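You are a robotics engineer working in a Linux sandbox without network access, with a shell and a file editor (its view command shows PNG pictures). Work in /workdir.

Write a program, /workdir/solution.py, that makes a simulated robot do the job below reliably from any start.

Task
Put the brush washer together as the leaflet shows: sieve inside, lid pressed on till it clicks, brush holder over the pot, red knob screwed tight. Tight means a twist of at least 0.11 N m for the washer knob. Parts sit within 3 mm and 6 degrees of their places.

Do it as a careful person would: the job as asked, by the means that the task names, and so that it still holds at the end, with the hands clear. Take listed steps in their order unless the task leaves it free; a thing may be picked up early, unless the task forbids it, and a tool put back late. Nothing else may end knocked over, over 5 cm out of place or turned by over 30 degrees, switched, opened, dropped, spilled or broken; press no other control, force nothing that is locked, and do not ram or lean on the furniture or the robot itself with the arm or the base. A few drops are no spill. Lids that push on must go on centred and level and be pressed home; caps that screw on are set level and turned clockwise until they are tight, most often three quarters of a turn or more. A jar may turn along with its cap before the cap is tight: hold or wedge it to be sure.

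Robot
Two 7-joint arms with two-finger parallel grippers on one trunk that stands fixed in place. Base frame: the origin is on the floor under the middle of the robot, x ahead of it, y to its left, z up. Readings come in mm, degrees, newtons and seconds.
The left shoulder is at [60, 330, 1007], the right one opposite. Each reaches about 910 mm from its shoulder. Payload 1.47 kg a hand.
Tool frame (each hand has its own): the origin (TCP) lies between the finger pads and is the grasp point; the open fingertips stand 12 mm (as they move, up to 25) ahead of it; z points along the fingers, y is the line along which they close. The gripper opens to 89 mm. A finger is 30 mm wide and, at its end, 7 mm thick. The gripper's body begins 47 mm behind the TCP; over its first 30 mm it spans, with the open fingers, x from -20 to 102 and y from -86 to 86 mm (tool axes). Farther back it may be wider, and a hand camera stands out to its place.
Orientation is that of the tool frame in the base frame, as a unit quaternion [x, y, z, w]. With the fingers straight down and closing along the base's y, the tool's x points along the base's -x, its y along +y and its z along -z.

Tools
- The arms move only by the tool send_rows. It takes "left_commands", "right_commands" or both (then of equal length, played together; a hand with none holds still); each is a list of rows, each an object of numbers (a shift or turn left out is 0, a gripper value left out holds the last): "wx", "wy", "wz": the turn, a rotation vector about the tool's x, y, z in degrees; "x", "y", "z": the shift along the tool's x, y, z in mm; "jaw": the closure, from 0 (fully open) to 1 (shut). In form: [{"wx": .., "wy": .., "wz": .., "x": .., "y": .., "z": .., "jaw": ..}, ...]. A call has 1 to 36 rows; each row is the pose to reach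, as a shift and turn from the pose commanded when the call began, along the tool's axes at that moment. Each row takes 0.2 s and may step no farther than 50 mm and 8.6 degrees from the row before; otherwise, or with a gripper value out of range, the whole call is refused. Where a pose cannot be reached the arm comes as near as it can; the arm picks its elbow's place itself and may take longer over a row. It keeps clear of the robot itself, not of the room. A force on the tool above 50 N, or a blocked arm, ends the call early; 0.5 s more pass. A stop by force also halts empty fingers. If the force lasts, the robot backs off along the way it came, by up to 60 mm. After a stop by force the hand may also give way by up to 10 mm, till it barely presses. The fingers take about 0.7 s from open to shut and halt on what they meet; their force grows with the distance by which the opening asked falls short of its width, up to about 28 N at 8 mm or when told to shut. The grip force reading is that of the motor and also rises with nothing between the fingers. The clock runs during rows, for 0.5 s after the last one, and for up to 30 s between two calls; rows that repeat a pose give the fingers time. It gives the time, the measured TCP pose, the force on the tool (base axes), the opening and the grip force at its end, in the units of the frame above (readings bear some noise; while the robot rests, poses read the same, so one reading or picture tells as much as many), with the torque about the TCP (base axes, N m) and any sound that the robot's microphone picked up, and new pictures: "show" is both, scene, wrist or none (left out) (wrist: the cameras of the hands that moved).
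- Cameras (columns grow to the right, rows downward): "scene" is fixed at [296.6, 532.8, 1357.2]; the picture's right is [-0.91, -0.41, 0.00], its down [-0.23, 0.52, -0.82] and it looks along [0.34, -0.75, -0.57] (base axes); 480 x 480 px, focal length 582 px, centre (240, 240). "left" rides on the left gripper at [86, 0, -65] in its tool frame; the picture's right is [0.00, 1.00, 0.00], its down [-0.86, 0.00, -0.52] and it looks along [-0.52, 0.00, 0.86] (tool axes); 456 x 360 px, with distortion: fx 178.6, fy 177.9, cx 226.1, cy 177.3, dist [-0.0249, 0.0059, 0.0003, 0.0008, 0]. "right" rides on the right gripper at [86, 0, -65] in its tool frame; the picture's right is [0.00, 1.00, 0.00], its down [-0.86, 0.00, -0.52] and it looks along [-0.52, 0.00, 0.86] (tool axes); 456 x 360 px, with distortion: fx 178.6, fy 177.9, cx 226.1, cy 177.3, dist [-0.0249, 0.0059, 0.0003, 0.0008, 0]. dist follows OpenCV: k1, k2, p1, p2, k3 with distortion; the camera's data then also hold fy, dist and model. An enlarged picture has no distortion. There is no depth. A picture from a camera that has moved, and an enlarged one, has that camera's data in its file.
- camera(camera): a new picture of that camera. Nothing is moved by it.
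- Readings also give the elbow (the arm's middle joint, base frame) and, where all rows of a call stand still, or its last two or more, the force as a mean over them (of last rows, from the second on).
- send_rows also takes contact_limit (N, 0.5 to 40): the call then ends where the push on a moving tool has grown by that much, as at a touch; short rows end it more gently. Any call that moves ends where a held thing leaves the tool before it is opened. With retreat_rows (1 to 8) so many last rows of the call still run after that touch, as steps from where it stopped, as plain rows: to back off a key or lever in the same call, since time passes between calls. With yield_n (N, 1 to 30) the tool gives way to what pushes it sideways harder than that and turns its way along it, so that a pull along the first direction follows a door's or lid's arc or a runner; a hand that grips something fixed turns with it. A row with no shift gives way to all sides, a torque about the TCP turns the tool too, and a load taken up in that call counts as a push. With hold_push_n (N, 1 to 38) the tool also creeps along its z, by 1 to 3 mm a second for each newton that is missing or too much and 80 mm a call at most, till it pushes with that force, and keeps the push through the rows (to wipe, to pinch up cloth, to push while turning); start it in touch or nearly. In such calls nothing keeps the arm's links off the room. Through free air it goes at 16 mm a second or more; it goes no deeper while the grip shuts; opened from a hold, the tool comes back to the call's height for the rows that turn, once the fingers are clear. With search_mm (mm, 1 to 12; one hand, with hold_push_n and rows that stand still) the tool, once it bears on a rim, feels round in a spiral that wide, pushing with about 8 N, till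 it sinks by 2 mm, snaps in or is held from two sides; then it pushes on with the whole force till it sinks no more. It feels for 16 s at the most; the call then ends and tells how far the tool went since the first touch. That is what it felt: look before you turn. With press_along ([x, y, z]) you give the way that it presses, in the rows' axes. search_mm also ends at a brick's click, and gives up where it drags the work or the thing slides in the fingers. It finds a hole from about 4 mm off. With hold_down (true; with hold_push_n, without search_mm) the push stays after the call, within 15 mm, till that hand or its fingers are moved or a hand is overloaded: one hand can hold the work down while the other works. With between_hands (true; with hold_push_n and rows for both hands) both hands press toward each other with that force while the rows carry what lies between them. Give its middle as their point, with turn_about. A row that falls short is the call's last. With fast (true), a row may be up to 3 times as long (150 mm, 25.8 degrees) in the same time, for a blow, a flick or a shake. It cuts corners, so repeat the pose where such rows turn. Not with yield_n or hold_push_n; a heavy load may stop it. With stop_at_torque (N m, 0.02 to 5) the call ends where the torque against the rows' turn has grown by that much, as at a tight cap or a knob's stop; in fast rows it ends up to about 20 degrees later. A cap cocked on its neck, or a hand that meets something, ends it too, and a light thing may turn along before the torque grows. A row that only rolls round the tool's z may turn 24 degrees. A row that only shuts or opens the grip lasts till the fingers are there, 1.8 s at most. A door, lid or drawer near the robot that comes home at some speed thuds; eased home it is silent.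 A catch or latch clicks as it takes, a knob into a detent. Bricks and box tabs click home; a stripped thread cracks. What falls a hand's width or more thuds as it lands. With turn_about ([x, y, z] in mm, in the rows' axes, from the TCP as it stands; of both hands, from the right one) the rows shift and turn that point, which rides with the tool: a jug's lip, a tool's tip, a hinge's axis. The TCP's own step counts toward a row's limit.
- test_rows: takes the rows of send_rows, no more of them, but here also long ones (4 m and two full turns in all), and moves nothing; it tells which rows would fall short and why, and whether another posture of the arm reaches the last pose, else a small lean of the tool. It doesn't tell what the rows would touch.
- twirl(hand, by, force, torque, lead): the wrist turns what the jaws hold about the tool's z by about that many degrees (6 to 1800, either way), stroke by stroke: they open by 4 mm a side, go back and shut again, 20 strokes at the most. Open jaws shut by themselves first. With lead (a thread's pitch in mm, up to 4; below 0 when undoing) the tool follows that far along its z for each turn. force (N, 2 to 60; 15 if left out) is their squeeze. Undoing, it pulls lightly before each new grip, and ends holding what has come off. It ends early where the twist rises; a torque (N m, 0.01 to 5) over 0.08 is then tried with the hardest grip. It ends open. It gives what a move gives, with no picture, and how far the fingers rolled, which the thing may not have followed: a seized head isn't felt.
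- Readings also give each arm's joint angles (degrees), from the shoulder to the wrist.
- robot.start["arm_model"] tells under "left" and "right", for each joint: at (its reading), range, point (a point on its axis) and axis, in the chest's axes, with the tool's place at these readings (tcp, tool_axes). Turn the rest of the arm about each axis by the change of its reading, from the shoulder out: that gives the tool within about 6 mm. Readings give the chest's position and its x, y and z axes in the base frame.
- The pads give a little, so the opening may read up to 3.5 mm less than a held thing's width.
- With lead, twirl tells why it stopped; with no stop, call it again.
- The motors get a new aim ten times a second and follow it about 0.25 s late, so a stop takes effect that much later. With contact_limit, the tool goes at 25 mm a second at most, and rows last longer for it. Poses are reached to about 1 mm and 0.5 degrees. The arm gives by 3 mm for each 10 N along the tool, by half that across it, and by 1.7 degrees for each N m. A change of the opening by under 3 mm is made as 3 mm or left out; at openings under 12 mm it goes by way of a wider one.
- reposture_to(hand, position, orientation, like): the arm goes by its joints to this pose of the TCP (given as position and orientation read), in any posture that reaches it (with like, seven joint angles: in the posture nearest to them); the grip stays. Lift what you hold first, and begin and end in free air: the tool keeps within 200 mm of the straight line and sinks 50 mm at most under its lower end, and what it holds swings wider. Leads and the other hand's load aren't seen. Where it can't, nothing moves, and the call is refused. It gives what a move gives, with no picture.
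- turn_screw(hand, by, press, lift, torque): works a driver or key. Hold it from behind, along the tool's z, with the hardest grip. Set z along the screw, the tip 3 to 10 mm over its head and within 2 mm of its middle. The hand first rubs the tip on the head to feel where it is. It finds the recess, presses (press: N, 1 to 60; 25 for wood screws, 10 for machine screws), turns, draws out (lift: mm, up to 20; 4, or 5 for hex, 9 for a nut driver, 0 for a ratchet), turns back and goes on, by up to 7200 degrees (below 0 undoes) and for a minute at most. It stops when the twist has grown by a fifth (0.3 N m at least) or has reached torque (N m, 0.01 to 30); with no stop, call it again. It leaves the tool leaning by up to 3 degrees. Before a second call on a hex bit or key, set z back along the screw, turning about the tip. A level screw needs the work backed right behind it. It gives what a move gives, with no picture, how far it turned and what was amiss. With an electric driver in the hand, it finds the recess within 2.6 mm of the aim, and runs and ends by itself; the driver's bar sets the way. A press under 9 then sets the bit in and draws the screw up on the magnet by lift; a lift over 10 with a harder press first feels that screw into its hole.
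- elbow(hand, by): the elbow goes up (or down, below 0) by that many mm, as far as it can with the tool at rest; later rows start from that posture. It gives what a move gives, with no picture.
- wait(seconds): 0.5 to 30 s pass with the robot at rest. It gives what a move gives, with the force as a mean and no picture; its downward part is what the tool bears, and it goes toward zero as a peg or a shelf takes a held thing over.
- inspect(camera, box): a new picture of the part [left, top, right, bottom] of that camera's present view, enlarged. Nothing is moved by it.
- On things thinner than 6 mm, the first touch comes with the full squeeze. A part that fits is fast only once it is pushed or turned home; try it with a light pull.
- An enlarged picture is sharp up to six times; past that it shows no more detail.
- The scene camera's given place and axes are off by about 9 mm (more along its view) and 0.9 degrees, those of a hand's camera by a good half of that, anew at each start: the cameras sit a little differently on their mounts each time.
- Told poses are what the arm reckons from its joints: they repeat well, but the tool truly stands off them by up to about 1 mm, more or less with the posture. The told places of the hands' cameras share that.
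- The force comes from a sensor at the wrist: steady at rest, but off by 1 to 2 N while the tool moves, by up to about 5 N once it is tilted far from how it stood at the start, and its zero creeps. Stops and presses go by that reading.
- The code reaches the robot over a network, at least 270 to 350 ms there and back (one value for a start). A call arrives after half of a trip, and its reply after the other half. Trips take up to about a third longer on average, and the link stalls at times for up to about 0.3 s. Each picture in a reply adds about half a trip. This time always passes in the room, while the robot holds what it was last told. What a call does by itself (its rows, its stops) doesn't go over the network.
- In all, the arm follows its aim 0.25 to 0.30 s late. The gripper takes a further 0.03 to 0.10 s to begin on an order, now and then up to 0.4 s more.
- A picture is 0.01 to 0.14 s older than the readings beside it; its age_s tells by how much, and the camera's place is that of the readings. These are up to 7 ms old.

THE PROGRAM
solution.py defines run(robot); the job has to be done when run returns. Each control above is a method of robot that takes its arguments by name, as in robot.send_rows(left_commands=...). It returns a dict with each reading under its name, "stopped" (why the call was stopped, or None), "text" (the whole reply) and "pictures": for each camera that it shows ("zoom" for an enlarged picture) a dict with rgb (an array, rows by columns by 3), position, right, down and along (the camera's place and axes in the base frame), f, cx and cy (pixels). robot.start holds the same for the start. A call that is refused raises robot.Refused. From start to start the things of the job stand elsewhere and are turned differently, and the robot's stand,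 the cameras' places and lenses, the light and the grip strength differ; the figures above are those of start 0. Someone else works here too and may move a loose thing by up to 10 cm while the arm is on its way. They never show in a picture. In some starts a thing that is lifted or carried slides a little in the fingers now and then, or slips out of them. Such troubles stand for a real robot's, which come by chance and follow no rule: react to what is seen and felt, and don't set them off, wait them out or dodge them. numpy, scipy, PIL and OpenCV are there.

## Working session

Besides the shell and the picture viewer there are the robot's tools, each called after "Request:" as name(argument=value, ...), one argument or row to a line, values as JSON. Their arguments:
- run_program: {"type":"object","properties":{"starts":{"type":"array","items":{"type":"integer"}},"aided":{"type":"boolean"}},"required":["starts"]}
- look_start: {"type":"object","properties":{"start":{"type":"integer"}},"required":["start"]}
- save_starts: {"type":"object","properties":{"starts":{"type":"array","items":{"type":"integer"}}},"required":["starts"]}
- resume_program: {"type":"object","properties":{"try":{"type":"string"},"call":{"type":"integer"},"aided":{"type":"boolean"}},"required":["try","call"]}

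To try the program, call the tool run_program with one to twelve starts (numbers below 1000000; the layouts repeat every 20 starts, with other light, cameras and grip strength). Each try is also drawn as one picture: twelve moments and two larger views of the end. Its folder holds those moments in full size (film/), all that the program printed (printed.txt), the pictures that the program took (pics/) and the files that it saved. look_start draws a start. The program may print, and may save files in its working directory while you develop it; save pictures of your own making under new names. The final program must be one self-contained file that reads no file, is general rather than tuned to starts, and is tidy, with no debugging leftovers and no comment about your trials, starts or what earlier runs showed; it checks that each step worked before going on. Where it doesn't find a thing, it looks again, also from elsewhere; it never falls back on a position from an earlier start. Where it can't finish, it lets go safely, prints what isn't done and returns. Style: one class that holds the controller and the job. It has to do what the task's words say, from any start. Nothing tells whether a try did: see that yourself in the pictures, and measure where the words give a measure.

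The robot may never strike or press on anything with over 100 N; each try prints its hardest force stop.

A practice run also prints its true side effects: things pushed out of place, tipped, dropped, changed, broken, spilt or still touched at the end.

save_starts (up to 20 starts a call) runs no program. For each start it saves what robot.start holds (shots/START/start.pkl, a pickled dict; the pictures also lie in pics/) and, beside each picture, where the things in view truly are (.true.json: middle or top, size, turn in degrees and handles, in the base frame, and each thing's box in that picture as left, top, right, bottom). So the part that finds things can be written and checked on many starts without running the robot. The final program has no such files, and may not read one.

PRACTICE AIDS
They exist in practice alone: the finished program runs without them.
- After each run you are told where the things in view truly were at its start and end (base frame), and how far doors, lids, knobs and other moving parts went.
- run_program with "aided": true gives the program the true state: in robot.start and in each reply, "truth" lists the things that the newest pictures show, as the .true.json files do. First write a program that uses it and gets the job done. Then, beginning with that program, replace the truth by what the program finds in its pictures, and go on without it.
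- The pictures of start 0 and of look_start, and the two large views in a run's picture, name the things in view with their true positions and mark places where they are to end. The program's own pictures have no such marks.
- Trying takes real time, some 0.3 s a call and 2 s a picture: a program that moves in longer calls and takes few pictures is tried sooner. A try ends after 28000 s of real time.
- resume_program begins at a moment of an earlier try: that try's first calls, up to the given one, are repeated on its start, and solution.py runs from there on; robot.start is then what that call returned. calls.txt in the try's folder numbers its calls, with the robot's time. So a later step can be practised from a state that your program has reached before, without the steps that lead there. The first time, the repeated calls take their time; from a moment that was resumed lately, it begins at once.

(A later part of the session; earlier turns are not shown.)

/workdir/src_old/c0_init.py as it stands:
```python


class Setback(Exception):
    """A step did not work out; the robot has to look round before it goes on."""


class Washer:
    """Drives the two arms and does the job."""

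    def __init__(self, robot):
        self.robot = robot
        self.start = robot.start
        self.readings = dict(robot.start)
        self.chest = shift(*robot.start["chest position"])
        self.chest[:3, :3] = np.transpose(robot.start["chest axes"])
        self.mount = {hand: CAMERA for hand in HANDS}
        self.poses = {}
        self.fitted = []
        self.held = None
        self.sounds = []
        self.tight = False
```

```bash
cd /workdir && cat src/p4_parts.py src/p5_search.py src/p6_job.py
```

```text
def ring(radius, z, count=8, x=0.0):
    angles = np.arange(count) * 2 * np.pi / count
    return np.c_[x + radius * np.cos(angles), radius * np.sin(angles), np.full(count, z)]


@lru_cache(maxsize=None)
def hand_shape(gap):
    """The gripper, in its tool frame, at this opening."""
    tip = fingertip(gap)
    prisms = [bar((-22, 40), (-64, 64), (-77, -47)), bar((-40, 40), (-62, 62), (-250, -77), corner=25),
              bar((70, 103), (-17, 17), (-88, -48)), bar((40, 100), (-10, 10), (-160, -88)),
              bar((-66, -40), (-25, 25), (-145, -80))]
    for side in 1, -1:
        def span(inner, outer):
            return sorted((side * inner, side * outer))
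        prisms += [bar((-15, 16), span(gap / 2, gap / 2 + 7), (tip - 18, tip)),
                   bar((-15, 16), span(gap / 2, gap / 2 + 13), (tip - 46, tip - 16)),
                   bar((-18, 18), span(gap / 2 + 4, gap / 2 + 26), (tip - 58, tip - 34)),
                   bar((-18, 18), span(20, gap / 2 + 42), (-77, tip - 52))]
    return shape(*prisms)


def fingertip(gap):
    """How far the fingertips stand ahead of the TCP; the fingers swing on 55 mm links."""
    return np.sqrt(55 ** 2 - (gap / 2 - 8.5) ** 2) - 29.7


def open_fingers():
    """The outline of the wide open fingers that the hand's own camera sees."""
    lines = [((-14.11, 44.39, -22), 2, 29), ((-9, 44.42, 10.28), 0, 19), ((15.73, 46.6, 9.77), 1, 3.6),
             ((16.28, 51.33, -3), 2, 11), ((8.28, 58.31, -22), 2, 13)]
    form = shape(disc(1, (-60, -59), edges=""))
    for start, axis, length in lines:
        way = np.eye(3)[axis]
        line = start + np.linspace(0, length, max(4, int(length)))[:, None] * way
        form.points = np.vstack([form.points, line, line * (1, -1, 1)])
        form.ways = np.vstack([form.ways, np.tile(way, (2 * len(line), 1))])
    return form


def thing(prisms, period, colours, falls=()):
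    """A thing in its own frame, standing on z = 0.

    Edges in capitals show only once it has tipped over. period is the turn about z after which it
    looks the same (0 if round), colours has points where it shows a colour, and falls has the
    rotation vectors by which it may have tipped.
    """
    form = shape(*prisms)
    tipped = shape(*(Record(**{**vars(prism), "edges": prism.edges.lower()}) for prism in prisms))
    return Record(form=form, tipped=tipped, period=period, colours=colours,
                  middle=(form.low + form.high) / 2, falls=[lying(form, turn(*fall)) for fall in falls])


def pitches(*angles):
    return [(0, angle, 0) for angle in angles]


POT_AXIS, SOCKET_AXIS, HOLDER_HOLE = -16.0, 54.1, 50.55

THINGS = {
    "board": thing(
        [bar((-145, 145), (-100, 100), (0, 6), edges="t"),
         bar((-145, 145), (93.2, 100), (6, 17.8), edges="t"),
         bar((-116, -84), (24.2, 56), (6, 31), edges="ts")],
        360, {"brown": [(x, y, 6) for x in (-135, -45, 45, 135) for y in (-90, -5, 80)]}),
    "pot": thing(
        [bar((-72, 72), (-54, 54), (2.9, 7.4), corner=20.7, edges="tb"),
         disc(44.86, (7.4, 78), x=POT_AXIS, edges="ts"),
         disc(43.14, (10, 78), x=POT_AXIS, hollow=True, edges="t"),
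         square(21.65, (7.4, 47.85), x=SOCKET_AXIS, edges="ts"),
         square(12.8, (8, 47.85), x=SOCKET_AXIS, hollow=True, edges="t")],
        360, {"blue": [(x, side * y, 7) for side in (1, -1)
                       for x, y in ((62, 36), (45, 44), (25, 45), (-58, 42))],
              "dark": ring(6, 48, 3, SOCKET_AXIS)}),
    "sieve": thing(
        [disc(40.4, (0, 15.75), edges="tBS"), disc(2, (15.75, 70.5), edges="s"), disc(6.76, (70.5, 87.1))],
        0, {"grey": ring(27, 16, 6), "dark": ring(2, 82, 3)},
        pitches(12, 25, 40, 55, 75, 90, 102, 114)),
    "lid": thing(
        [disc(49.05, (0, 11.5), edges="tsB"), disc(26.04, (12.05, 29)),
         disc(22.85, (0, 29), hollow=True, edges="t"), disc(45.5, (0, 9), hollow=True, edges="B")],
        0, {"blue": ring(40, 12, 12)},
        pitches(12, 25, 40, 55, 150, 165, 180)),
    "post": thing(
        [square(11.55, (0.3, 139.5), corner=0.3), square(7.6, (139.5, 150.6), corner=0.2, edges="ts"),
         disc(2.97, (150.6, 165.3), edges="s"), disc(2, (165.3, 166), edges="t")],
        90, {"grey": [(0, 0, z) for z in range(8, 150, 14)]},
        pitches(62, 72, 82, 90, 98, 108, 118)),
    "holder": thing(
        [bar((-61.5, 61.5), (-8.8, 8.8), (0, 11.8), edges="tsB"),
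         square(9.35, (0, 11.8), x=HOLDER_HOLE, hollow=True, edges="tB"),
         bar((-58, 11), (-21, -8.8), (0, 11.5), edges="")],
        360, {"dark": [(x, 0, 6) for x in range(-55, 56, 10)]},
        [*pitches(-28, -14, 14, 28, 152, 166, 180, 194, 208), (-90, 0, 0)]),
    "knob": thing(
        [disc(13.2, (5, 13), edges="s"), disc(12.8, (4.6, 14), edges="t"), disc(12.9, (4.6, 5.6), edges="b"),
         disc(8.2, (0, 4.6), edges="BS"), disc(3.2, (0, 14), hollow=True, edges="t"),
         disc(4.3, (0, 3), hollow=True, edges="B")],
        0, {"red": ring(7, 9), "not red": ring(26, 9, 6)},
        pitches(25, 50, 90, 150, 180)),
}

# The small features that tell one end of a bar from the other, and their weight in a match.
MARKS = {
    "holder": (shape(*(bar((x, x + 0.1), (-19, -11), (7, 8), edges="t") for x in range(-53, 8, 6))), 0.3),
    "post": (shape(square(11.55, (0.3, 139.5), edges="tb"), *THINGS["post"].form.prisms[1:]), 0.6),
}


def form_of(name, pose):
    return THINGS[name].form if lean(pose) < 45 else THINGS[name].tipped


def middle(name, pose):
    return apply(pose, THINGS[name].middle)


def colour_maps(rgb):
    """For each colour, how much every pixel has it; the bright tablecloth counts as white."""
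    pixels = rgb.reshape(-1, 3)[::7]
    brightness = pixels.min(1)
    white = np.median(pixels[brightness >= np.percentile(brightness, 85)], axis=0)
    red, green, blue = np.moveaxis(rgb / white + 0.02, 2, 0)
    top, least = np.maximum(np.maximum(red, green), blue), np.minimum(np.minimum(red, green), blue)

    def ramp(value, off, on):
        return np.clip((value - off) / (on - off), 0, 1).astype(np.float32)

    redness, warmth, chroma = (red - green) / (red + green), (red - blue) / (red + blue), 1 - least / top
    return {"blue": ramp(warmth, -0.08, -0.2), "red": ramp(redness, 0.24, 0.34),
            "not red": ramp(redness, 0.34, 0.24),
            "brown": ramp(warmth, 0.08, 0.18) * ramp(redness, 0.38, 0.3),
            "dark": ramp(top, 0.6, 0.42) * ramp(top - least, 0.12, 0.06),
            "grey": ramp(chroma, 0.3, 0.18) * ramp(top, 0.25, 0.4)}


def tint(views, name, pose, others):
    """How well the views show the thing's colours where it would have them."""
    shares = []
    for view, (hue, spots) in product(views, THINGS[name].colours.items()):
        places = apply(pose, spots)
        pixels = project(view, places)[0]
        keep = framed(view, pixels) & unhidden(places, view.pose[:3, 3], [*others, *view.hands])
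        shares += list(sample(view.colours[hue], pixels[None])[0, keep])
    return np.mean(shares) if shares else 0.0


def open_pixels(view):
    """A map that is 1 where no hand is in the picture."""
    height, width = view.rgb.shape[:2]
    pixels = np.stack(np.meshgrid(np.linspace(0, width, 57), np.linspace(0, height, 45)), 2).reshape(-1, 2)
    rays = unit(np.c_[(pixels - view.centre) / view.f, np.ones(len(pixels))])
    free = unhidden(apply(view.pose, 260 * rays), view.pose[:3, 3], view.hands)
    free = cv2.erode(free.reshape(45, 57).astype(np.float32), np.ones((3, 3), np.uint8))
    return cv2.resize(free, (width, height))


def around(point, reach):
    return [(at - reach, at + reach) for at in point[:2]]


def level_maps(views, grid, height):
    """What the views show on a level plane: edges by their direction (0 to 7), and colours."""
    points = np.dstack([grid, np.full(grid.shape[:2], height)])
    sums, total = {}, 0.05
    for view in views:
        pixels = project(view, points)[0]
        weight = framed(view, pixels) * sample(view.open, pixels)
        flat = sample(view.rgb, pixels)
        along_x, along_y = (cv2.Sobel(flat, cv2.CV_32F, k, 1 - k, scale=1 / 8) for k in (0, 1))
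        slopes = [np.linalg.norm(np.cos(a) * along_y - np.sin(a) * along_x, axis=2)
                  for a in np.arange(8) * np.pi / 8]
        maps = {name: sample(image, pixels) for name, image in view.colours.items()}
        for k in range(8):
            edge = np.maximum(slopes[k] - 2 * slopes[k - 4] - view.grain, 0)
            edge = cv2.dilate((edge / (edge + 8 + 2 * view.grain)).astype(np.float32), np.ones((2, 2), np.uint8))
            maps[k] = cv2.blur(edge, (2, 2), anchor=(0, 0))
        sums = {key: sums.get(key, 0) + weight * image for key, image in maps.items()}
        total = total + weight
    return {key: np.pad((image / total).astype(np.float32), GRID_RIM) for key, image in sums.items()}


def candidates(views, name, rests, area, floor):
    """The poses in which a thing that rests on the floor fits the views best, with their scores."""
    for view in views:
        if view.open is None:
            view.open = open_pixels(view)
    grid = np.dstack(np.meshgrid(*(np.arange(*span, GRID_MM) for span in area), indexing="ij"))
    rows, columns = grid.shape[:2]
    colours = THINGS[name].colours
    spots, hues = np.vstack(list(colours.values())), [hue for hue in colours for _ in colours[hue]]
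    levels, found = {}, []

    def mean_of(points, keys):
        total = np.zeros((rows, columns), np.float32)
        for point, key in zip(points, keys):
            level = 6 * round(point[2] / 6)
            if level not in levels:
                levels[level] = level_maps(views, grid, floor + level)
            i, j = np.round(point[:2] / GRID_MM).astype(int) + GRID_RIM
            total += levels[level][key][i:i + rows, j:j + columns]
        return total / len(points)

    for rest in rests:
        form, eye = form_of(name, rest), apply(inv(rest), 1500 * UP)
        points, ways = edges(form, eye)
        keep = unhidden(points, eye, [(form, np.eye(4))]) & (np.abs(ways @ rest[2, :3]) < 0.6)
        points, ways = points[keep], ways[keep]
        keep = np.unique(np.round(points / 7), axis=0, return_index=True)[1]
        keep = keep[np.linspace(0, len(keep) - 1, min(len(keep), 70)).astype(int)]
        points, ways = points[keep], ways[keep]
        step = np.degrees(4 / np.linalg.norm(apply(rest, points)[:, :2], axis=1).max())
        yaws = [0] if THINGS[name].period == 0 and abs(rest[2, 2]) > 0.99 else np.arange(0, 360, step)
        best, best_yaw = np.zeros((2, rows, columns), np.float32)
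        for yaw in yaws:
            pose = turn(z=yaw) @ rest
            turned = ways @ pose[:3, :3].T
            bins = np.round(np.arctan2(turned[:, 1], turned[:, 0]) * 8 / np.pi).astype(int) % 8
            score = mean_of(apply(pose, points), bins) * mean_of(apply(pose, spots), hues)
            best_yaw[score > best] = yaw
            best = np.maximum(best, score)
        for _ in range(3):
            i, j = np.unravel_index(best.argmax(), best.shape)
            found.append((best[i, j], shift(*grid[i, j], floor) @ turn(z=best_yaw[i, j]) @ rest))
            best[max(i - 8, 0):i + 9, max(j - 8, 0):j + 9] = 0
    return found


def hold(name, width, points, slant, lowest=1.2, tip=(0, 0, 0), halfway=()):
    """The ways to grip a part at these points while it lies tipped by this rotation vector.

    The fingers close along a level line and lean by up to slant, their tips no deeper than lowest
    over the part's underside. halfway: how it may be put down if it can't be righted at once.
    """
    rest, reach, grips = lying(THINGS[name].form, turn(*tip)), fingertip(width), []
    flips = (0, 180) if any(tip) or THINGS[name].period == 360 else (0,)
    for (number, point), flip, tilt in product(enumerate(points), flips, range(-slant, slant + 1, 10)):
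        centred = shift(*apply(rest, point)) @ turn(z=flip) @ turn(y=tilt) @ DOWN
        poses = [centred @ shift(z=20 - reach)]
        if centred[2, 3] < lowest + 25:
            pose = centred @ shift(np.clip(tilt / 3, -9, 9), 0, 7 - reach)
            rise = lowest - apply(pose, [(-15, 0, reach), (16, 0, reach)])[:, 2].min()
            poses = [shift(z=rise + more) @ pose for more in (0, 1.5, 3, 4.5)]
        grips += [Record(pose=inv(rest) @ pose, width=width, cost=6 * number + abs(tilt) + 6 * shallower)
                  for shallower, pose in enumerate(poses)]
    return Record(rest=rest, grips=sorted(grips, key=lambda grip: grip.cost),
                  halfway=[turn(*each) for each in halfway])


POT_RIM, POST_TOP = ring(45, 78, x=POT_AXIS), np.vstack([ring(9, 125), ring(9, 166)])
HOLDER_END = [(30, 0, 6), (45, 0, 6)]

# The parts in the leaflet's order. seat: its place in the pot's frame; base: the thing that takes
# it; mouth and foot: where the base and the part meet; entry: how far over its seat they meet;
# home: under which height over its seat it is in; resting: how it lies there once let go.
PARTS = {
    "sieve": Record(
        seat=shift(POT_AXIS, 0, 9.2), base="pot", mouth=POT_RIM, foot=ring(41, 8),
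        entry=69, home=5, resting=np.eye(4),
        holds=[hold("sieve", 13.5, [(0, 0, 79)], 40),
               hold("sieve", 13.5, [(0, 0, 79)], 60, tip=(0, -90, 0), halfway=pitches(-30)),
               hold("sieve", 13.5, [(0, 0, 79)], 60, tip=(0, -114, 0), halfway=pitches(-30, -90))]),
    "lid": Record(
        seat=shift(POT_AXIS, 0, 67.5), base="pot", mouth=POT_RIM, foot=ring(49, 0),
        entry=10.5, home=5, resting=np.eye(4),
        holds=[hold("lid", 52, [(0, 0, 20)], 30, lowest=13.6),
               hold("lid", 4, [(0, 47, 4)], 60, lowest=21.5, tip=(0, 180, 0),
                    halfway=pitches(45, -45, 60, -60, 68, -68))]),
    "post": Record(
        seat=shift(SOCKET_AXIS, 0, 8), base="pot", mouth=ring(16, 48, x=SOCKET_AXIS), foot=ring(9, 0),
        entry=40, home=5, resting=np.eye(4),
        holds=[hold("post", 12, [(0, 0, 123)], 40),
               hold("post", 12, [(0, 0, z) for z in (120, 95, 70, 45, 20)], 60, tip=(0, -90, 0))]),
    "holder": Record(
        seat=shift(SOCKET_AXIS - HOLDER_HOLE, 0, 148), base="post", mouth=POST_TOP,
        foot=ring(11, 0, x=HOLDER_HOLE), entry=26, home=5,
        resting=shift(HOLDER_HOLE) @ turn(y=-6.5) @ shift(-HOLDER_HOLE, 0, 0.5),
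        holds=[hold("holder", 18, HOLDER_END, 20, lowest=1.5),
               hold("holder", 12, HOLDER_END, 20, tip=(-90, 0, 0), halfway=[(-45, 0, 0), (-52, 0, 0)]),
               hold("holder", 18, HOLDER_END, 60, tip=(0, 180, 0), halfway=pitches(-55, -68, -78))]),
    "knob": Record(
        seat=shift(SOCKET_AXIS, 0, 160), base="post", mouth=POST_TOP, foot=ring(13, 0),
        entry=14, home=10, resting=shift(z=6),
        holds=[hold("knob", 26, [(0, 0, 7)], 30, lowest=2.4),
               hold("knob", 26, [(0, 0, 9)], 60, tip=(0, -90, 0), halfway=pitches(-15)),
               hold("knob", 26, [(0, 0, 9)], 60, tip=(0, 180, 0), halfway=pitches(-90))]),
}
LEANS = {"post": (4, 8), "holder": (12, 4), "knob": (25, 6)}
BLOCK = shift(-100, 40, 6)
SIDESTEPS = [(0, 0), (-20, 0), (0, 35), (0, -35), (-60, 25), (-60, -25), (-20, 60), (-20, -60),
             (45, 45), (45, -45)]
FINGER_ROOM = 24
HOVER = 65
STEEPEST = 72
TIGHT = 0.17


def turns(name, pose):
    """The poses in which a thing looks just as it does in this one."""
    return [pose @ turn(z=angle) for angle in range(0, 360, THINGS[name].period or 15)]


def look_alikes(name, pose):
    """The pose, and those that are easily taken for it: end for end, upside down or slid along."""
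    centre = shift(*THINGS[name].middle * (1, 0, 1))
    flips = {"holder": [(0, 0, 180), (0, 180, 0), (180, 0, 0)], "knob": [(180, 0, 0)], "lid": [(180, 0, 0)],
             "post": [(180, 0, 0)]}.get(name, [])
    slides = sorted(range(-48, 49, 8), key=abs) if name == "post" else [0]
    return [pose @ shift(z=slide) @ centre @ turn(*flip) @ inv(centre)
            for slide in slides for flip in [(0, 0, 0), *flips]]


def leanings(pose, tilt, count):
    """The pose, and so many round it that lean by tilt."""
    return [pose, *(pose @ turn(*way) for way in ring(tilt, 0, count))]


def nearest_hold(name, pose):
    """The hold for the way in which the part lies, and the pose turned about its axis to match."""
    return max(product(PARTS[name].holds, turns(name, pose)),
               key=lambda pair: pair[0].rest[2, :3] @ pair[1][2, :3])


def settled(name, pose, floor):
    """The nearest pose in which the part lies flat on a floor."""
    best, pose = nearest_hold(name, pose)
    tipped = turn(*swing(pose[:3, :3] @ best.rest[2, :3], UP)) @ pose
    return shift(*middle(name, pose)[:2], floor) @ lying(THINGS[name].form, tipped)


def unrolled(name, pose):
    """The pose into which a lying bar rolls as the fingers shut on its sides."""
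    if name != "holder" and (name != "post" or lean(pose) < 45):
        return pose
    length = 0 if name == "holder" else 2
    side = min((pose[:3, k] for k in range(3) if k != length), key=lambda side: abs(side[2]))
    level = unit(np.cross(UP, pose[:3, length]))
    centre = shift(*apply(pose, THINGS[name].middle * (1, 0, 1)))
    return centre @ turn(*swing(side, level * np.sign(level @ side))) @ inv(centre) @ pose


def backed(tool, by):
    """The tool drawn back upward, without moving along the line on which it closes."""
    return shift(*by * unit(UP - tool[2, 1] * tool[:3, 1])) @ tool


class Setback(Exception):
    """A step did not work out; the robot has to look round before it goes on."""
```

```bash
cd /workdir && cat src/c0_init.py src/c1_arm.py src/c2_see.py src/c3_plan.py
```

```text
class Washer:
    """Drives the two arms and does the job."""

    def __init__(self, robot):
        self.robot = robot
        self.start = robot.start
        self.readings = dict(robot.start)
        self.chest = shift(*robot.start["chest position"])
        self.chest[:3, :3] = np.transpose(robot.start["chest axes"])
        self.mount = {hand: CAMERA for hand in HANDS}
        self.poses = {}
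        self.astray = set()
        self.last_place = {}
        self.fitted = []
        self.held = None
        self.sounds = []
        self.clicked = False
        self.tight = False

    # ---- arms ----

    def call(self, control, **arguments):
        """Uses one of the robot's controls and keeps its readings."""
        try:
            reply = getattr(self.robot, control)(**arguments)
        except self.robot.Refused as refusal:
            raise Setback(f"{control} was refused: {refusal}") from refusal
        self.readings.update(reply)
        if reply.get("heard"):
            self.sounds.append(reply["heard"])
        return reply

    def tool(self, hand):
        pose = shift(*self.readings[hand + "_position"])
        pose[:3, :3] = Rotation.from_quat(self.readings[hand + "_orientation"]).as_matrix()
        return pose

    def gap(self, hand):
        return self.readings[hand + "_finger_gap"]

    def wind(self, hand):
        return self.readings[hand + "_joint angles"][6]

    def hand_body(self, hand):
        return hand_shape(round(self.gap(hand))), self.tool(hand)

    def forward(self, hand, joints):
        """Tool positions, tool axes and Jacobians for rows of joint angles."""
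        arm = self.start["arm_model"][hand]
        axes, origin = np.tile(self.chest[:3, :3], (len(joints), 1, 1)), self.chest[:3, 3]
        pivots, spins = [], []
        for point, axis, angles in zip(arm["point"], arm["axis"], (joints - arm["at"]).T):
            pivots.append(axes @ point + origin)
            spins.append(axes @ axis)
            axes = axes @ Rotation.from_rotvec(np.outer(angles, axis), degrees=True).as_matrix()
            origin = pivots[-1] - axes @ point
        places = axes @ arm["tcp"] + origin
        pivots, spins = np.stack(pivots, 1), np.stack(spins, 1)
        sweeps = np.radians(np.cross(spins, places[:, None] - pivots))
        jacobians = np.concatenate([sweeps, 4 * spins], axis=2).transpose(0, 2, 1)
        return places, axes @ np.transpose(arm["tool_axes"]), jacobians

    def postures(self, hand, poses):
        """Elbow-up joint angles for tool poses, and the degrees left to the nearest limit."""
        poses = np.reshape(poses, (-1, 4, 4))
        joints = np.tile([0.0, -5, 0, 105, 0, 75, 0], (len(poses), 1))
        first = self.start["arm_model"][hand]
        rays = poses[:, :3, 3] - 200 * poses[:, :3, 2] - apply(self.chest, first["point"][0])
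        joints[:, 0] = np.degrees(np.arctan2(rays[:, 1], rays[:, 0])) * first["axis"][0][2]
        axes = self.forward(hand, joints)[1]
        roll = axes.transpose(0, 2, 1) @ poses[:, :3, :3]
        joints[:, 6] = self.roll_sense(hand) * np.degrees(
            np.arctan2(roll[:, 1, 0] - roll[:, 0, 1], roll[:, 0, 0] + roll[:, 1, 1]))
        for count in range(30):
            places, axes, jacobians = self.forward(hand, joints)
            twists = Rotation.from_matrix(poses[:, :3, :3] @ axes.transpose(0, 2, 1))
            errors = np.c_[poses[:, :3, 3] - places, 4 * twists.as_rotvec(degrees=True)]
            drift = -joints * [0, 0, 0.3 * (count < 22), 0, 0, 0, 0]
            squares = jacobians @ jacobians.transpose(0, 2, 1) + 0.05 * np.eye(6)
            wanted = errors[..., None] - jacobians @ drift[..., None]
            steps = drift + (jacobians.transpose(0, 2, 1) @ np.linalg.solve(squares, wanted))[..., 0]
            joints += steps * np.minimum(1, 20 / (np.abs(steps).max(1, keepdims=True) + 1e-9))
        joints[:, 6] = wrap(joints[:, 6])
        low, high = np.array(first["range"], float).T
        low[3], low[6], high[6] = STRAIGHTEST_ELBOW, -WIDEST_ROLL, WIDEST_ROLL
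        spare = np.minimum(joints - low, high - joints).min(1)
        return joints, np.where(np.linalg.norm(errors, axis=1) < 1, spare, -100.0)

    def roll_sense(self, hand):
        arm = self.start["arm_model"][hand]
        return np.sign(np.dot(arm["axis"][6], arm["tool_axes"][2]))

    def path(self, hand, start, goal, wind=None):
        """Poses along a straight line, rolling the way round that the wrist allows."""
        tip = swing(start[:3, 2], goal[:3, 2])
        roll = heading(inv(turn(*tip) @ start) @ goal)
        if wind is not None:
            needed = self.roll_sense(hand) * (self.postures(hand, goal)[0][0, 6] - wind)
            roll += 360 * round((needed - roll) / 360)
        way = goal[:3, 3] - start[:3, 3]
        count = max(np.linalg.norm(way) / ROW_MM, np.hypot(np.linalg.norm(tip), roll) / ROW_DEGREES)
        count = int(np.ceil(max(count, 1)))
        return [nudged(start, np.r_[way, tip] * part) @ turn(z=roll * part)
                for part in np.arange(1, count + 1) / count]

    def follow(self, hand, poses, gap=None, **limits):
        """Sends the tool through poses; gives the last reply."""
        for first in range(0, len(poses), 21):
            steps = [inv(self.tool(hand)) @ pose for pose in poses[first:first + 21]]
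            rows = [dict(zip(("x", "y", "z", "wx", "wy", "wz"), np.r_[step[:3, 3], rotvec(step)].tolist()))
                    for step in steps]
            if gap is not None:
                rows = [dict(row, jaw=float(np.clip(1 - gap / 89, 0, 1))) for row in rows]
            reply = self.call("send_rows", **{hand + "_commands": rows}, **limits)
            if reply["stopped"] or not self.near(hand, poses[first:first + 21][-1], 8):
                break
        return reply

    def move(self, hand, goal, **more):
        return self.follow(hand, self.path(hand, self.tool(hand), goal), **more)

    def creep(self, hand, goal, step, **limits):
        """A straight move in rows of so many mm."""
        start = self.tool(hand)
        way = offset(start, goal)
        count = int(np.ceil(max(np.linalg.norm(way[:3]) / step, 1)))
        return self.follow(hand, [nudged(start, way * k / count) for k in range(1, count + 1)], **limits)

    def open_to(self, hand, gap):
        return self.follow(hand, [self.tool(hand)], gap=gap)

    def press(self, hand, force, seconds, **more):
        """Pushes straight down with this force."""
        return self.follow(hand, [self.tool(hand)] * round(seconds / 0.2), hold_push_n=force,
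                           press_along=(-self.tool(hand)[2, :3]).tolist(), **more)

    # ---- cameras ----

    def look(self, hand, points, margin=6.0):
        """An enlarged view of these points and of so many mm round them, or None if out of sight."""
        lens = self.start["pictures"][hand]
        camera = self.tool(hand) @ self.mount[hand]
        local = apply(inv(camera), points)
        local = local[local[:, 2] > 20]
        if not len(local):
            return None
        rays = np.clip(local[:, :2] / local[:, 2:], -1.5, 1.5)
        rays *= 1 + lens["dist"][0] * np.sum(rays ** 2, axis=1, keepdims=True)
        pixels = rays * lens["f"] + (lens["cx"], lens["cy"])
        size = np.array(lens["rgb"].shape[1::-1])
        rim = margin * lens["f"] / local[:, 2].min()
        low, high = np.clip(pixels.min(0) - rim, 0, size), np.clip(pixels.max(0) + rim, 0, size)
        if np.any(high - low < 2):
            return None
        half = size * np.clip(((high - low) / size).max(), 1 / 6, 1) / 2
        middle = np.clip((low + high) / 2, half, size - half)
        box = np.round(np.r_[middle - half, middle + half]).astype(int).tolist()
        picture = self.call("inspect", camera=hand, box=box)["pictures"]["zoom"]
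        loads = [(THINGS[self.held.name].form, self.load_pose())] if self.held else []
        return make_view(picture, camera, [*map(self.hand_body, HANDS), *loads])

    def calibrate(self, hand):
        """Finds where the hand's camera truly sits, from how it sees the open fingers."""
        form = open_fingers()
        self.open_to(hand, 89)
        tool = self.tool(hand)
        view = self.look(hand, apply(tool, form.points), margin=14)
        view.hands, view.pose = [], CAMERA
        best = Record(score=-1)
        for depth in range(-24, 25, 6):
            for right, down in [(0, 0), (5, 0), (-5, 0), (0, 5), (0, -5)]:
                view.pose, view.slack = CAMERA @ shift(right, down, depth), (8, 0.4)
                fingers = fit([view], form, np.eye(4), [1e-3] * 6, (3, 2, 1.2, 0.6, 0.3, 0.2, 0.1))
                best = max(best, fingers, key=lambda trial: trial.score)
        if best.score < 0.8:
            return False
        self.mount[hand] = best.views[0].pose
        return True

    # ---- planning ----

    def bodies(self, skip=()):
        return [(THINGS[name].form, pose) for name, pose in self.poses.items() if name not in skip]

    def load(self, hand):
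        return self.held if self.held and self.held.hand == hand else None

    def depth(self):
        """The work space's range of x: from the table's edge to about where the leaflet stands."""
        backs = [self.poses[name][0, 3] + more for name, more in (("board", 135), ("pot", 95))
                 if name in self.poses]
        return (max(backs) - 290, max(backs)) if "board" in self.poses else WORK_AREA[0]

    def room(self, hand, tools, gap, skip=(), load=None):
        """For each tool pose, how far the hand and its load stay from all that is not skipped.

        Only a third of the way to the leaning leaflet counts, since its place is not measured.
        """
        others = self.bodies(skip) + [self.hand_body(each) for each in HANDS if each not in (hand, *skip)]
        riders = [(hand_shape(round(gap)), np.eye(4))]
        if load:
            riders.append((THINGS[load.name].form, load.pose))
        back, rooms = self.depth()[1], []
        for tool in tools:
            gaps = []
            for form, pose in riders:
                x, _, z = apply(tool @ pose, form.cloud).T
                gaps += [z.min() - TABLE, np.min(back + 0.5 * (z - TABLE) - x) / 3]
                gaps += [separation((form, tool @ pose), other) for other in others]
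            rooms.append(min(gaps))
        return np.array(rooms)

    def stance(self, hand, grip, places, skip, wind, rise=HOVER, play=FINGER_ROOM):
        """The best of these places for a part so gripped, as to reach, room and sight, or None."""
        places = np.reshape(places, (-1, 4, 4))
        tools = places @ grip.pose
        lowest = (tools[:, 2, :3] @ hand_shape(round(grip.width)).cloud.T).min(1) + tools[:, 2, 3]
        slants = np.degrees(np.arccos(np.clip(-tools[:, 2, 2], -1, 1)))
        keep = (lowest > TABLE) & (slants < STEEPEST)
        if not keep.any():
            return None
        places, tools = places[keep], tools[keep]
        joints, spare = self.postures(hand, [*tools, *(shift(z=rise) @ tools)])
        spare = spare.reshape(2, -1).min(0)
        costs = (np.maximum(25 - spare, 0) + 0.03 * np.abs(joints[:len(tools), 6] - wind)
                 + (np.maximum(slants[keep] - 30, 0) / 4) ** 2)
        if len(skip) > 1:
            costs += 5 * (1 - tools[:, :3, 0] @ self.poses["pot"][:3, 0])
        best, skip, wide = Record(cost=np.inf), [*skip, *HANDS], grip.width + play
        for k in sorted(np.flatnonzero(spare > 3), key=costs.__getitem__):
            if costs[k] >= best.cost:
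                break
            if any(self.room(hand, [tools[k]], gap, skip)[0] < 0.4 for gap in (grip.width, wide)):
                continue
            room = self.room(hand, [backed(tools[k], by) for by in (8, 28, 48)], wide, skip).min()
            cost = costs[k] + 4 * max(8 - room, 0)
            if room > 2 and cost < best.cost:
                best = Record(cost=cost, place=places[k], tool=tools[k], wind=joints[k, 6], opening=wide)
        return best if best.cost < np.inf else None

    def taking(self, hand, grip, name, source):
        """The stance for taking a loose part; in a tight spot the fingers open less, or come aslant."""
        skip = [name, PARTS[name].base] if self.off_seat(name, source)[0] < 25 else [name]
        options = [(0, [0], FINGER_ROOM), (25, [0], 10)]
        if name == "post" and lean(source) > 45:
            options.append((60, [18, -18], 10))
        for cost, rolls, play in options:
            places = [place @ turn(z=roll) for place in turns(name, source) for roll in rolls]
            found = self.stance(hand, grip, places, skip, self.wind(hand), play=play)
            if found:
                found.cost += cost
                return found
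        return None

    def free_spots(self, name, rest):
        """Poses on the board in which the part, turned as in rest, lies well clear of all else."""
        form, board = THINGS[name].form, self.poses["board"]
        if name == "post" and lean(rest) < 1:
            return [board @ BLOCK]
        others = [*self.bodies([name, "board"]), (shape(square(32, (0, 25))), board @ BLOCK)]
        spots = []
        for x, y in product(range(-120, 121, 20), range(-60, 61, 20)):
            spot = shift(*apply(board, (x, y, 6))) @ lying(form, rest)
            if np.all(np.abs(apply(inv(board) @ spot, form.cloud)[:, :2]) < (138, 88)):
                room = min(separation((form, spot), other, 80) for other in others)
                spots += [(np.hypot(x - 50, 2 * y) - 2 * room, spot)] * bool(room > 12)
        return [spot for _, spot in sorted(spots, key=lambda pair: pair[0])[:4]]

    def lay_bys(self, name, source):
        """Lists of places on the board where the part may be put down, the more upright first."""
        now = nearest_hold(name, source)[0]
        others = [each.rest for each in PARTS[name].holds[1:] if self.held and each is not now]
        for rest in [np.eye(4), *now.halfway, now.rest, *others]:
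            drop = shift(z=7 * (lean(rest) > 1 or lean(source) > 45))
            yaws = [(0, 30, -30), (60, -60, 90, -90)]
            if name in ("holder", "lid"):
                yaws = [range(0, 360, 30)]
            for group in [[0]] if lean(rest) < 1 and name != "holder" else yaws:
                yield [place for yaw in group for spot in self.free_spots(name, turn(z=yaw) @ rest)
                       for place in turns(name, drop @ spot)]

    def plan(self, name, to_seat=True, favoured=None):
        """How to move the part next: to its seat, or else to where it will be easier to take."""
        if not {"board", "pot"} <= set(self.poses) or not (self.held or name in self.poses):
            raise Setback(f"the {name}, the board or the pot is not to be seen")
        part, takes = PARTS[name], {}
        if self.held:
            source, hands = self.load_pose(), [self.held.hand]
            grips = [Record(pose=inv(self.held.pose), width=self.held.width, cost=0)]
            takes[0, hands[0]] = Record(cost=0, wind=self.wind(hands[0]))
        else:
            source, hands = unrolled(name, self.poses[name]), HANDS
            grips = nearest_hold(name, source)[0].grips
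        goals = [turns(name, self.seat(name))] * to_seat
        for stage, places in enumerate(chain(goals, self.lay_bys(name, source))):
            seated, best = stage < len(goals), Record(cost=np.inf)
            for (number, grip), hand in product(enumerate(grips), hands):
                if grip.cost >= best.cost:
                    break
                if all(lean(place @ grip.pose) < 180 - STEEPEST for place in places):
                    continue
                if (number, hand) not in takes:
                    takes[number, hand] = self.taking(hand, grip, name, source)
                take = takes[number, hand]
                put = take and self.stance(hand, grip, places, [name] + [part.base] * seated, take.wind,
                                           part.entry * seated + 30)
                cost = grip.cost + take.cost + put.cost + 25 * (favoured == OTHER[hand]) if put else np.inf
                if cost < best.cost:
                    best = Record(cost=cost, hand=hand, width=grip.width, take=take, put=put, seated=seated)
            if best.cost < np.inf:
                return best
        raise Setback(f"no way to move the {name}")

    def detours(self, hand, goal):
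        """Lists of poses by which the hand may go to the goal, the lowest first."""
        start = self.tool(hand)
        span = np.linalg.norm((goal - start)[:2, 3])
        if self.load(hand) and span > 200 and goal[2, 3] > start[2, 3]:
            low = start.copy()
            low[:2, 3] = goal[:2, 3] + (start - goal)[:2, 3] * 160 / span
            yield [start, low, goal]
        yield [start, goal]
        shoulder = apply(self.chest, self.start["arm_model"][hand]["point"][0])
        for rise, back in sorted(product(range(0, 200, 25), (0, 60, 130)), key=sum):
            level = max(start[2, 3], goal[2, 3]) + rise
            yield [start, *(shift(*back * unit(shoulder[:2] - end[:2, 3]), level - end[2, 3]) @ end
                            for end in (start, goal)), goal]

    def way(self, hand, goal, gap):
        """The lowest path to the goal that keeps clear of things, or else the nearest to that."""
        load, best = self.load(hand), Record(fault=np.inf)
        margin = min(12, self.room(hand, [self.tool(hand), goal], gap, load=load).min() - 1)
        for vias in self.detours(hand, goal):
            poses = []
            for leg, (start, end) in enumerate(zip(vias, vias[1:])):
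                if leg == len(vias) // 2 - 1 + len(vias) % 2:
                    poses += self.path(hand, start, end, self.wind(hand))
                elif np.abs(end - start).max() > 1:
                    poses += self.path(hand, start, end)
            fault = max(margin - self.room(hand, poses, gap, load=load).min(), 0)
            if fault < best.fault:
                fault += 5 * np.mean(self.postures(hand, poses)[1] < 0)
            if fault < best.fault:
                best = Record(poses=poses, fault=fault)
            if not fault:
                break
        return best

    def straighten(self, hand):
        """Brings a twisted arm back to the elbow-up posture that the plans reckon with."""
        joints, tool = np.array(self.readings[hand + "_joint angles"]), self.tool(hand)
        for goal in [shift(z=rise) @ tool for rise in range(0, 240, 40) if abs(joints[2]) > MOST_TWIST]:
            wanted, spare = self.postures(hand, goal)
            places, axes, _ = self.forward(hand, np.linspace(joints, wanted[0], 15))
            swept = np.tile(np.eye(4), (len(places), 1, 1))
            swept[:, :3, :3], swept[:, :3, 3] = axes, places + tool[:3, 3] - places[0]
            room = self.room(hand, swept, self.gap(hand), load=self.load(hand))
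            if spare[0] > 0 and room.min() > min(room[0], 25) - 4:
                with suppress(Setback):
                    self.call("reposture_to", hand=hand, position=goal[:3, 3].tolist(),
                              orientation=self.readings[hand + "_orientation"], like=wanted[0].tolist())
                    return

    def near(self, hand, goal, mm):
        miss = offset(self.tool(hand), goal)
        return np.linalg.norm(miss[:3]) < mm and np.linalg.norm(miss[3:]) < 3

    def check_move(self, hand, reply):
        """Makes sure that a move through free air ran to its end, with the load still gripped."""
        load = self.load(hand)
        if load and self.gap(hand) < load.gap - 2:
            raise Setback(f"the {load.name} has slipped")
        if reply["stopped"]:
            raise Setback(f"the {hand} arm was stopped")

    def travel(self, hand, goal, gap=None):
        """Takes the hand to the goal round the known things."""
        for _ in range(2):
            self.straighten(hand)
            way = self.way(hand, goal, max(self.gap(hand), gap or 0))
            self.check_move(hand, self.follow(hand, way.poses, gap))
            if self.near(hand, goal, 12):
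                return
        raise Setback(f"the {hand} arm fell short")

    def park(self, hand):
        """Takes the hand out of the other one's way."""
        goal = shift(350, HANDS[hand] * 470, 1060) @ turn(z=HANDS[hand] * 60) @ DOWN
        if not self.near(hand, goal, 20):
            self.travel(hand, goal)
```

```bash
cd /workdir && cat src/c4_find.py
```

```text
    # ---- finding things ----

    def measure(self, name, views, guesses, slack, blurs, pivot=(0, 0, 0)):
        """The thing fitted to the views from the best of these guesses."""
        others = self.bodies([name])
        trials = [fit(views, form_of(name, guess), guess, slack, blurs, others, pivot) for guess in guesses]
        for trial in trials:
            trial.rank = trial.score * trial.seen / (trial.seen + 10)
            if name in MARKS and (len(trials) > 1 or name in self.astray):
                marks, weight = MARKS[name]
                trial.rank *= 1 - weight * (1 - fit(trial.views, marks, trial.pose, [0.01] * 6, [1], others).score)
            if name in self.astray and name not in self.fitted:
                trial.rank *= 1 - min(self.misfit(name, trial.pose) / 40, 0.4)
                trial.tint = tint(trial.views, name, trial.pose, others)
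                trial.rank *= min(trial.tint / 0.6, 1)
        return max(trials, key=lambda trial: trial.rank)

    def misfit(self, name, pose):
        """By how much a part would hang in the air on one side, or stick in other things."""
        points = apply(pose, THINGS[name].form.cloud)
        gaps = np.min([points[:, 2] - TABLE, *(distance(form, apply(inv(place), points))
                                               for form, place in self.bodies([name]))], axis=0)
        sides = (points - middle(name, pose)) @ ring(1, 0).T > -2
        return max(max(gaps[side].min() for side in sides.T) - 3, -gaps.min() - 4, 0)

    def pinpoint(self, name, views, guesses, slack, pivot=(0, 0, 0)):
        """A fine fit, begun again from poses round the first guess if it leaves edges unexplained."""
        trials = [self.measure(name, views, guesses, slack, blurs, pivot) for blurs in (BLURS, BLURS[3:])]
        if max(trial.score for trial in trials) < 0.72:
            steps = [(3.5 * x, 3.5 * y, 0, 0, 0, 0) for x, y, _ in ring(1, 0, 6)]
            steps += [(0, 0, 0, 0, 0, yaw) for yaw in (-4, 4) if name in ("pot", "holder")]
            starts = [nudged(guesses[0], np.array(step)) for step in steps]
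            trials.append(self.measure(name, views, starts, slack, BLURS[2:], pivot))
        return max(trials, key=lambda trial: trial.score)

    def recognise(self, name, views, area=WORK_AREA, least=0.27):
        """Searches an area for a thing: upright, or in any pose if it has gone astray."""
        astray, rests, floor, slack = name in self.astray, [np.eye(4)], TABLE, [5, 5, 0.6, 0.1, 0.1, 4]
        if name in PARTS:
            area = np.clip(area[0], *self.depth()), area[1]
            floor, slack = TABLE + 5, [5, 5, 4, 3, 3, 4]
        if astray:
            rests, slack = rests * (name != "post") + THINGS[name].falls, [5, 5, 4, 6, 6, 8]
        found = candidates(views, name, rests, area, floor)
        if astray and "pot" in self.poses and all(
                low - 100 < at < high + 100 for at, (low, high) in zip(self.poses["pot"][:2, 3], area)):
            for height in ON_THE_POT:
                found += candidates(views, name, rests, around(self.poses["pot"][:3, 3], 110), TABLE + height)
        trials = []
        for likeness, pose in sorted(found, key=lambda each: -each[0])[:20 if astray else 3]:
            guesses = [pose, pose @ turn(z=180)] if name in ("board", "holder") else [pose]
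            trials.append(self.measure(name, views, guesses, slack, (4, 3, 2, 1.5, 1), THINGS[name].middle * astray))
            trials[-1].rank *= likeness ** 0.5
        best = max(trials, key=lambda trial: trial.rank)
        if astray:
            best = self.measure(name, views, look_alikes(name, best.pose), slack, (3, 2, 1.5, 1), THINGS[name].middle)
        return best if best.rank > least else None

    def survey(self, count):
        """Looks at the table with both hands, from other places each time, and notes where things are."""
        x, y = [(450, 200), (400, 260), (500, 150)][count % 3]
        for hand in [] if self.held else sorted(HANDS, key=lambda hand: HANDS[hand] * self.tool(hand)[1, 3]):
            self.travel(hand, shift(x, HANDS[hand] * y - 20, 1080) @ turn(z=HANDS[hand] * 5) @ DOWN, 89)
            if self.mount[hand] is CAMERA:
                self.calibrate(hand)
        spans = [(-440, -130), (-180, 130), (80, 400)] if self.poses else [(-430, 20), (-60, 390)]
        views = [self.look(hand, list(product(self.depth(), span, [TABLE])), 0) for hand in HANDS for span in spans]
        views = [view for view in views if view]
        for view in views:
            view.slack = 0.7, 0.25
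        for name in ["pot"] if self.held else ["board", "pot", "post", "sieve", "lid", "holder", "knob"]:
            if name in self.fitted:
                continue
            found = self.find_in_place(name, views) or self.recognise(name, views)
            if found:
                self.note(name, found.pose)
            elif name in PARTS:
                self.poses.pop(name, None)

    def find_in_place(self, name, views):
        """Looks for the post in its block, and for a part that has gone astray in its seat."""
        guesses = []
        if name == "post" and "board" in self.poses:
            guesses += leanings(self.poses["board"] @ BLOCK, 4.5, 8 * (name in self.astray))
        if name in self.astray and "pot" in self.poses:
            guesses.append(self.seat(name) @ PARTS[name].resting)
        found = guesses and self.measure(name, views, guesses, [3, 3, 1, 1, 1, 3], (3, 2, 1.5, 1))
        return found if found and found.score > (0.62 if name in self.astray else 0.45) else None

    def note(self, name, pose):
        """Notes a thing's pose: nothing sinks into the table, and what is fitted goes with the pot."""
        if name in PARTS:
            points = apply(pose, THINGS[name].form.cloud)
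            pose = shift(z=max(0, np.max(self.floor(points, margin=5) - points[:, 2]))) @ pose
        else:
            pose = shift(*pose[:2, 3], TABLE) @ turn(z=heading(pose))
        for part in self.fitted * (name == "pot"):
            self.poses[part] = pose @ inv(self.poses["pot"]) @ self.poses[part]
        self.poses[name] = pose

    def floor(self, points, margin=0):
        """The height of the board or the table under points."""
        local = apply(inv(self.poses.get("board", shift(z=TABLE))), points)
        return TABLE + 6 * np.all(np.abs(local[..., :2]) < (145 - margin, 100 - margin), axis=-1)

    def in_sight(self, hand, tool, points, gap):
        """The share of the points that the hand's camera would see from this tool pose."""
        camera, load = tool @ self.mount[hand], self.load(hand)
        bodies = [(hand_shape(round(gap)), tool), *self.bodies()]
        if load:
            bodies.append((THINGS[load.name].form, tool @ load.pose))
        local = apply(inv(camera), points)
        inside = np.all(np.abs(local[:, :2]) < local[:, 2:] * (1.1, 0.9), axis=1)
        return np.mean(inside & unhidden(points, camera[:3, 3], bodies))

    def two_views(self, hand, station, points, margin, gap=None):
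        """Views of the points, and of the load's foot, from two places; the last is near the station."""
        ahead = turn(z=heading(station @ turn(z=90)) - 90)[:3, :2]
        poses = np.array([shift(z=rise) @ shift(*ahead @ step) @ station
                          for rise in (0, 40) for step in SIDESTEPS])
        opening = gap or self.gap(hand)
        sights = np.array([self.in_sight(hand, pose, points, opening) for pose in poses])
        merits = (np.minimum(self.postures(hand, poses)[1], 4) + 20 * sights / (sights.max() + 0.01)
                  + 3 * np.minimum(self.room(hand, poses, opening, load=self.load(hand)), 10))
        places = poses[:, :3, 3]
        if self.held:
            merits -= 0.15 * np.maximum(np.abs((poses @ self.held.pose)[:, 0, 3] - np.mean(self.depth())) - 40, 0)
        last = np.argmax(merits - 0.1 * np.linalg.norm(places - places[0], axis=1))
        apart = np.linalg.norm((places - places[last])[:, :2], axis=1)
        first = np.argmax(merits + 0.3 * np.minimum(apart, 60) - 0.02 * places[:, 2])
        views = []
        for pose in poses[[first, last]]:
            self.travel(hand, pose, gap)
            foot = apply(self.load_pose(), PARTS[self.held.name].foot) if self.held else points
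            views.append(self.look(hand, np.vstack([points, foot]), margin))
        return [view for view in views if view]

    def look_over(self, name, spot):
        """Looks from above for a part round a spot, and notes how it lies; tells whether it is there."""
        spot = np.r_[np.clip(spot[0], self.depth()[0] + 40, self.depth()[1] - 40), spot[1], TABLE + 10]
        places = [shift(*spot) @ turn(z=yaw) for yaw in range(0, 360, 30)]
        for height in range(110, 270, 50):
            over = Record(pose=shift(35, 0, height) @ DOWN, width=65)
            stances = {hand: self.stance(hand, over, places, [], self.wind(hand), 0) for hand in HANDS}
            if any(stances.values()):
                hand = self.choose_hand(stances)
                views = self.two_views(hand, stances[hand].tool, spot + ring(90, 0, 16), 30, 89)
                found = self.find_in_place(name, views) or self.recognise(name, views, around(spot, 150), 0.4)
                if found:
                    self.note(name, found.pose)
                return bool(found)
        return False

    def find_again(self, name):
        """Searches for a part that has gone astray: where it seems to be, then round where it was last."""
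        spots = [middle(name, self.poses[name])] if name in self.poses else []
        if name in self.last_place:
            spots += [self.last_place[name] + step for step in ((30, 0, 0), (0, 130, 0), (0, -130, 0))]
        if not any(self.look_over(name, spot) for spot in spots):
            raise Setback(f"the {name} is not to be found")

    def choose_hand(self, stances):
        """Picks the hand that has the easier stance and the shorter way, and parks the other one."""
        hand = min(filter(stances.get, HANDS), key=lambda hand: (
            stances[hand].cost + 0.05 * np.linalg.norm(offset(self.tool(hand), stances[hand].tool)[:3])))
        self.park(OTHER[hand])
        return hand

    def examine(self, name, route):
        """Looks closely at a loose part from where it will be taken, and notes its pose."""
        pose, centre = self.poses[name], THINGS[name].middle
        views = self.two_views(route.hand, backed(route.take.tool, HOVER), apply(pose, THINGS[name].form.cloud),
                               12, route.take.opening)
        guesses = look_alikes(name, pose) if name == "knob" or name in self.astray else [pose]
        if name in LEANS:
            guesses += leanings(settled(name, pose, TABLE + 5), *LEANS[name])
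        found = self.measure(name, views, guesses, [8, 8, 5, 8, 8, 6], BLURS, centre)
        give = 0.7 if name == "post" else 0.15
        flat = settled(name, found.pose, self.floor(middle(name, found.pose)))
        flat = self.pinpoint(name, views, [flat], [3, 3, 0.3, give, give, 3])
        if flat.score > found.score - 0.05:
            found = flat
        if found.score < 0.5:
            raise Setback(f"the {name} is not where it was")
        self.note(name, found.pose)
        self.last_place[name] = middle(name, found.pose)

    def locate_pot(self, views):
        found = self.pinpoint("pot", views, [self.poses["pot"]], [5, 5, 0.3, 0.1, 0.1, 3])
        if found.score < 0.55:
            raise Setback("the pot is not where it was")
        self.note("pot", found.pose)
        return found.pose

    def locate_post(self, views):
        """Measures the post's top; the post stands loosely in its socket."""
        found = self.pinpoint("post", views, [self.poses["post"]], [2, 2, 0.3, 0.7, 0.7, 1.5])
        if found.score < 0.45:
            raise Setback("the post is not where it was")
        self.note("post", found.pose)
        return found.pose

    def check_load(self, views=()):
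        """Measures how the part lies in the fingers now; it may have slid down or swung in them."""
        load, hand_form = self.held, self.hand_body(self.held.hand)[0]
        form, tool = THINGS[load.name].form, self.tool(load.hand)
        level = turn(y=-np.degrees(np.arctan2(-tool[2, 0], -tool[2, 2])))
        views = [self.look(load.hand, apply(self.load_pose(), form.cloud), 12), *views]
        if load.name == "post" and load.name in self.astray:
            views.append(self.look(load.hand, apply(self.load_pose(), POST_TOP)))
        riding = [Record(**{**vars(view), "pose": level @ self.mount[load.hand], "hands": [(hand_form, level)],
                            "slack": (0.01, 0.01)}) for view in views if view]
        pose, pads = level @ load.pose, level @ shift(z=fingertip(load.gap) - 8)
        overlap = apply(level, hand_form.cloud)[:, 2].max() - apply(pose, form.cloud)[:, 2].min()
        best = Record(rank=0)
        for tilt, slide in product((0, -10, 10), np.arange(0, max(overlap, 1), 4)):
            guess = shift(z=slide) @ pads @ turn(y=tilt) @ inv(pads) @ pose
            trial = fit(riding, form_of(load.name, self.load_pose()), guess,
                        [0.8, 0.4, 2, 0.5, 2.5, 0.5, 0.04 if load.name == "lid" else 1e-4], BLURS[2:],
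                        pivot=apply(inv(pose), pads[:3, 3]))
            trial.rank = trial.score * trial.seen / (trial.seen + 10) - 0.06 * bool(tilt or slide)
            best = max(best, trial, key=lambda trial: trial.rank)
            if best.rank > 0.8:
                break
        if best.rank < 0.33:
            raise Setback(f"the {load.name} is not to be seen in the fingers")
        load.pose, load.gap = inv(level) @ best.pose, self.gap(load.hand)
        return riding, best

    def off_seat(self, name, pose):
        """How far the part's foot is beside its seat, how far over it, and how much it leans."""
        foot = PARTS[name].foot.mean(0)
        miss = apply(pose, foot) - apply(self.seat(name), foot)
        return np.linalg.norm(miss[:2]), miss[2], lean(pose)

    def sits_right(self, name):
        aside, over, tilt = self.off_seat(name, self.poses[name])
        yaw = wrap(heading(self.poses[name]) - heading(self.poses["pot"])) * (name == "holder")
        return aside < 6 and abs(over) < PARTS[name].home + 2 and tilt < 13 and abs(yaw) < 10

    def check_assembly(self, hand, name):
        """Looks at the pot and a part on it; tells whether the part sits in its place."""
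        points = np.vstack([apply(self.poses[each], THINGS[each].form.cloud) for each in ("pot", name)])
        views = self.two_views(hand, self.tool(hand), points, 8)
        self.locate_pot(views)
        found = self.pinpoint(name, views, [self.poses[name]], [2, 2, 3, 3, 3, 3], PARTS[name].foot.mean(0))
        self.poses[name] = found.pose
        return found.score > 0.4 and self.sits_right(name)
```

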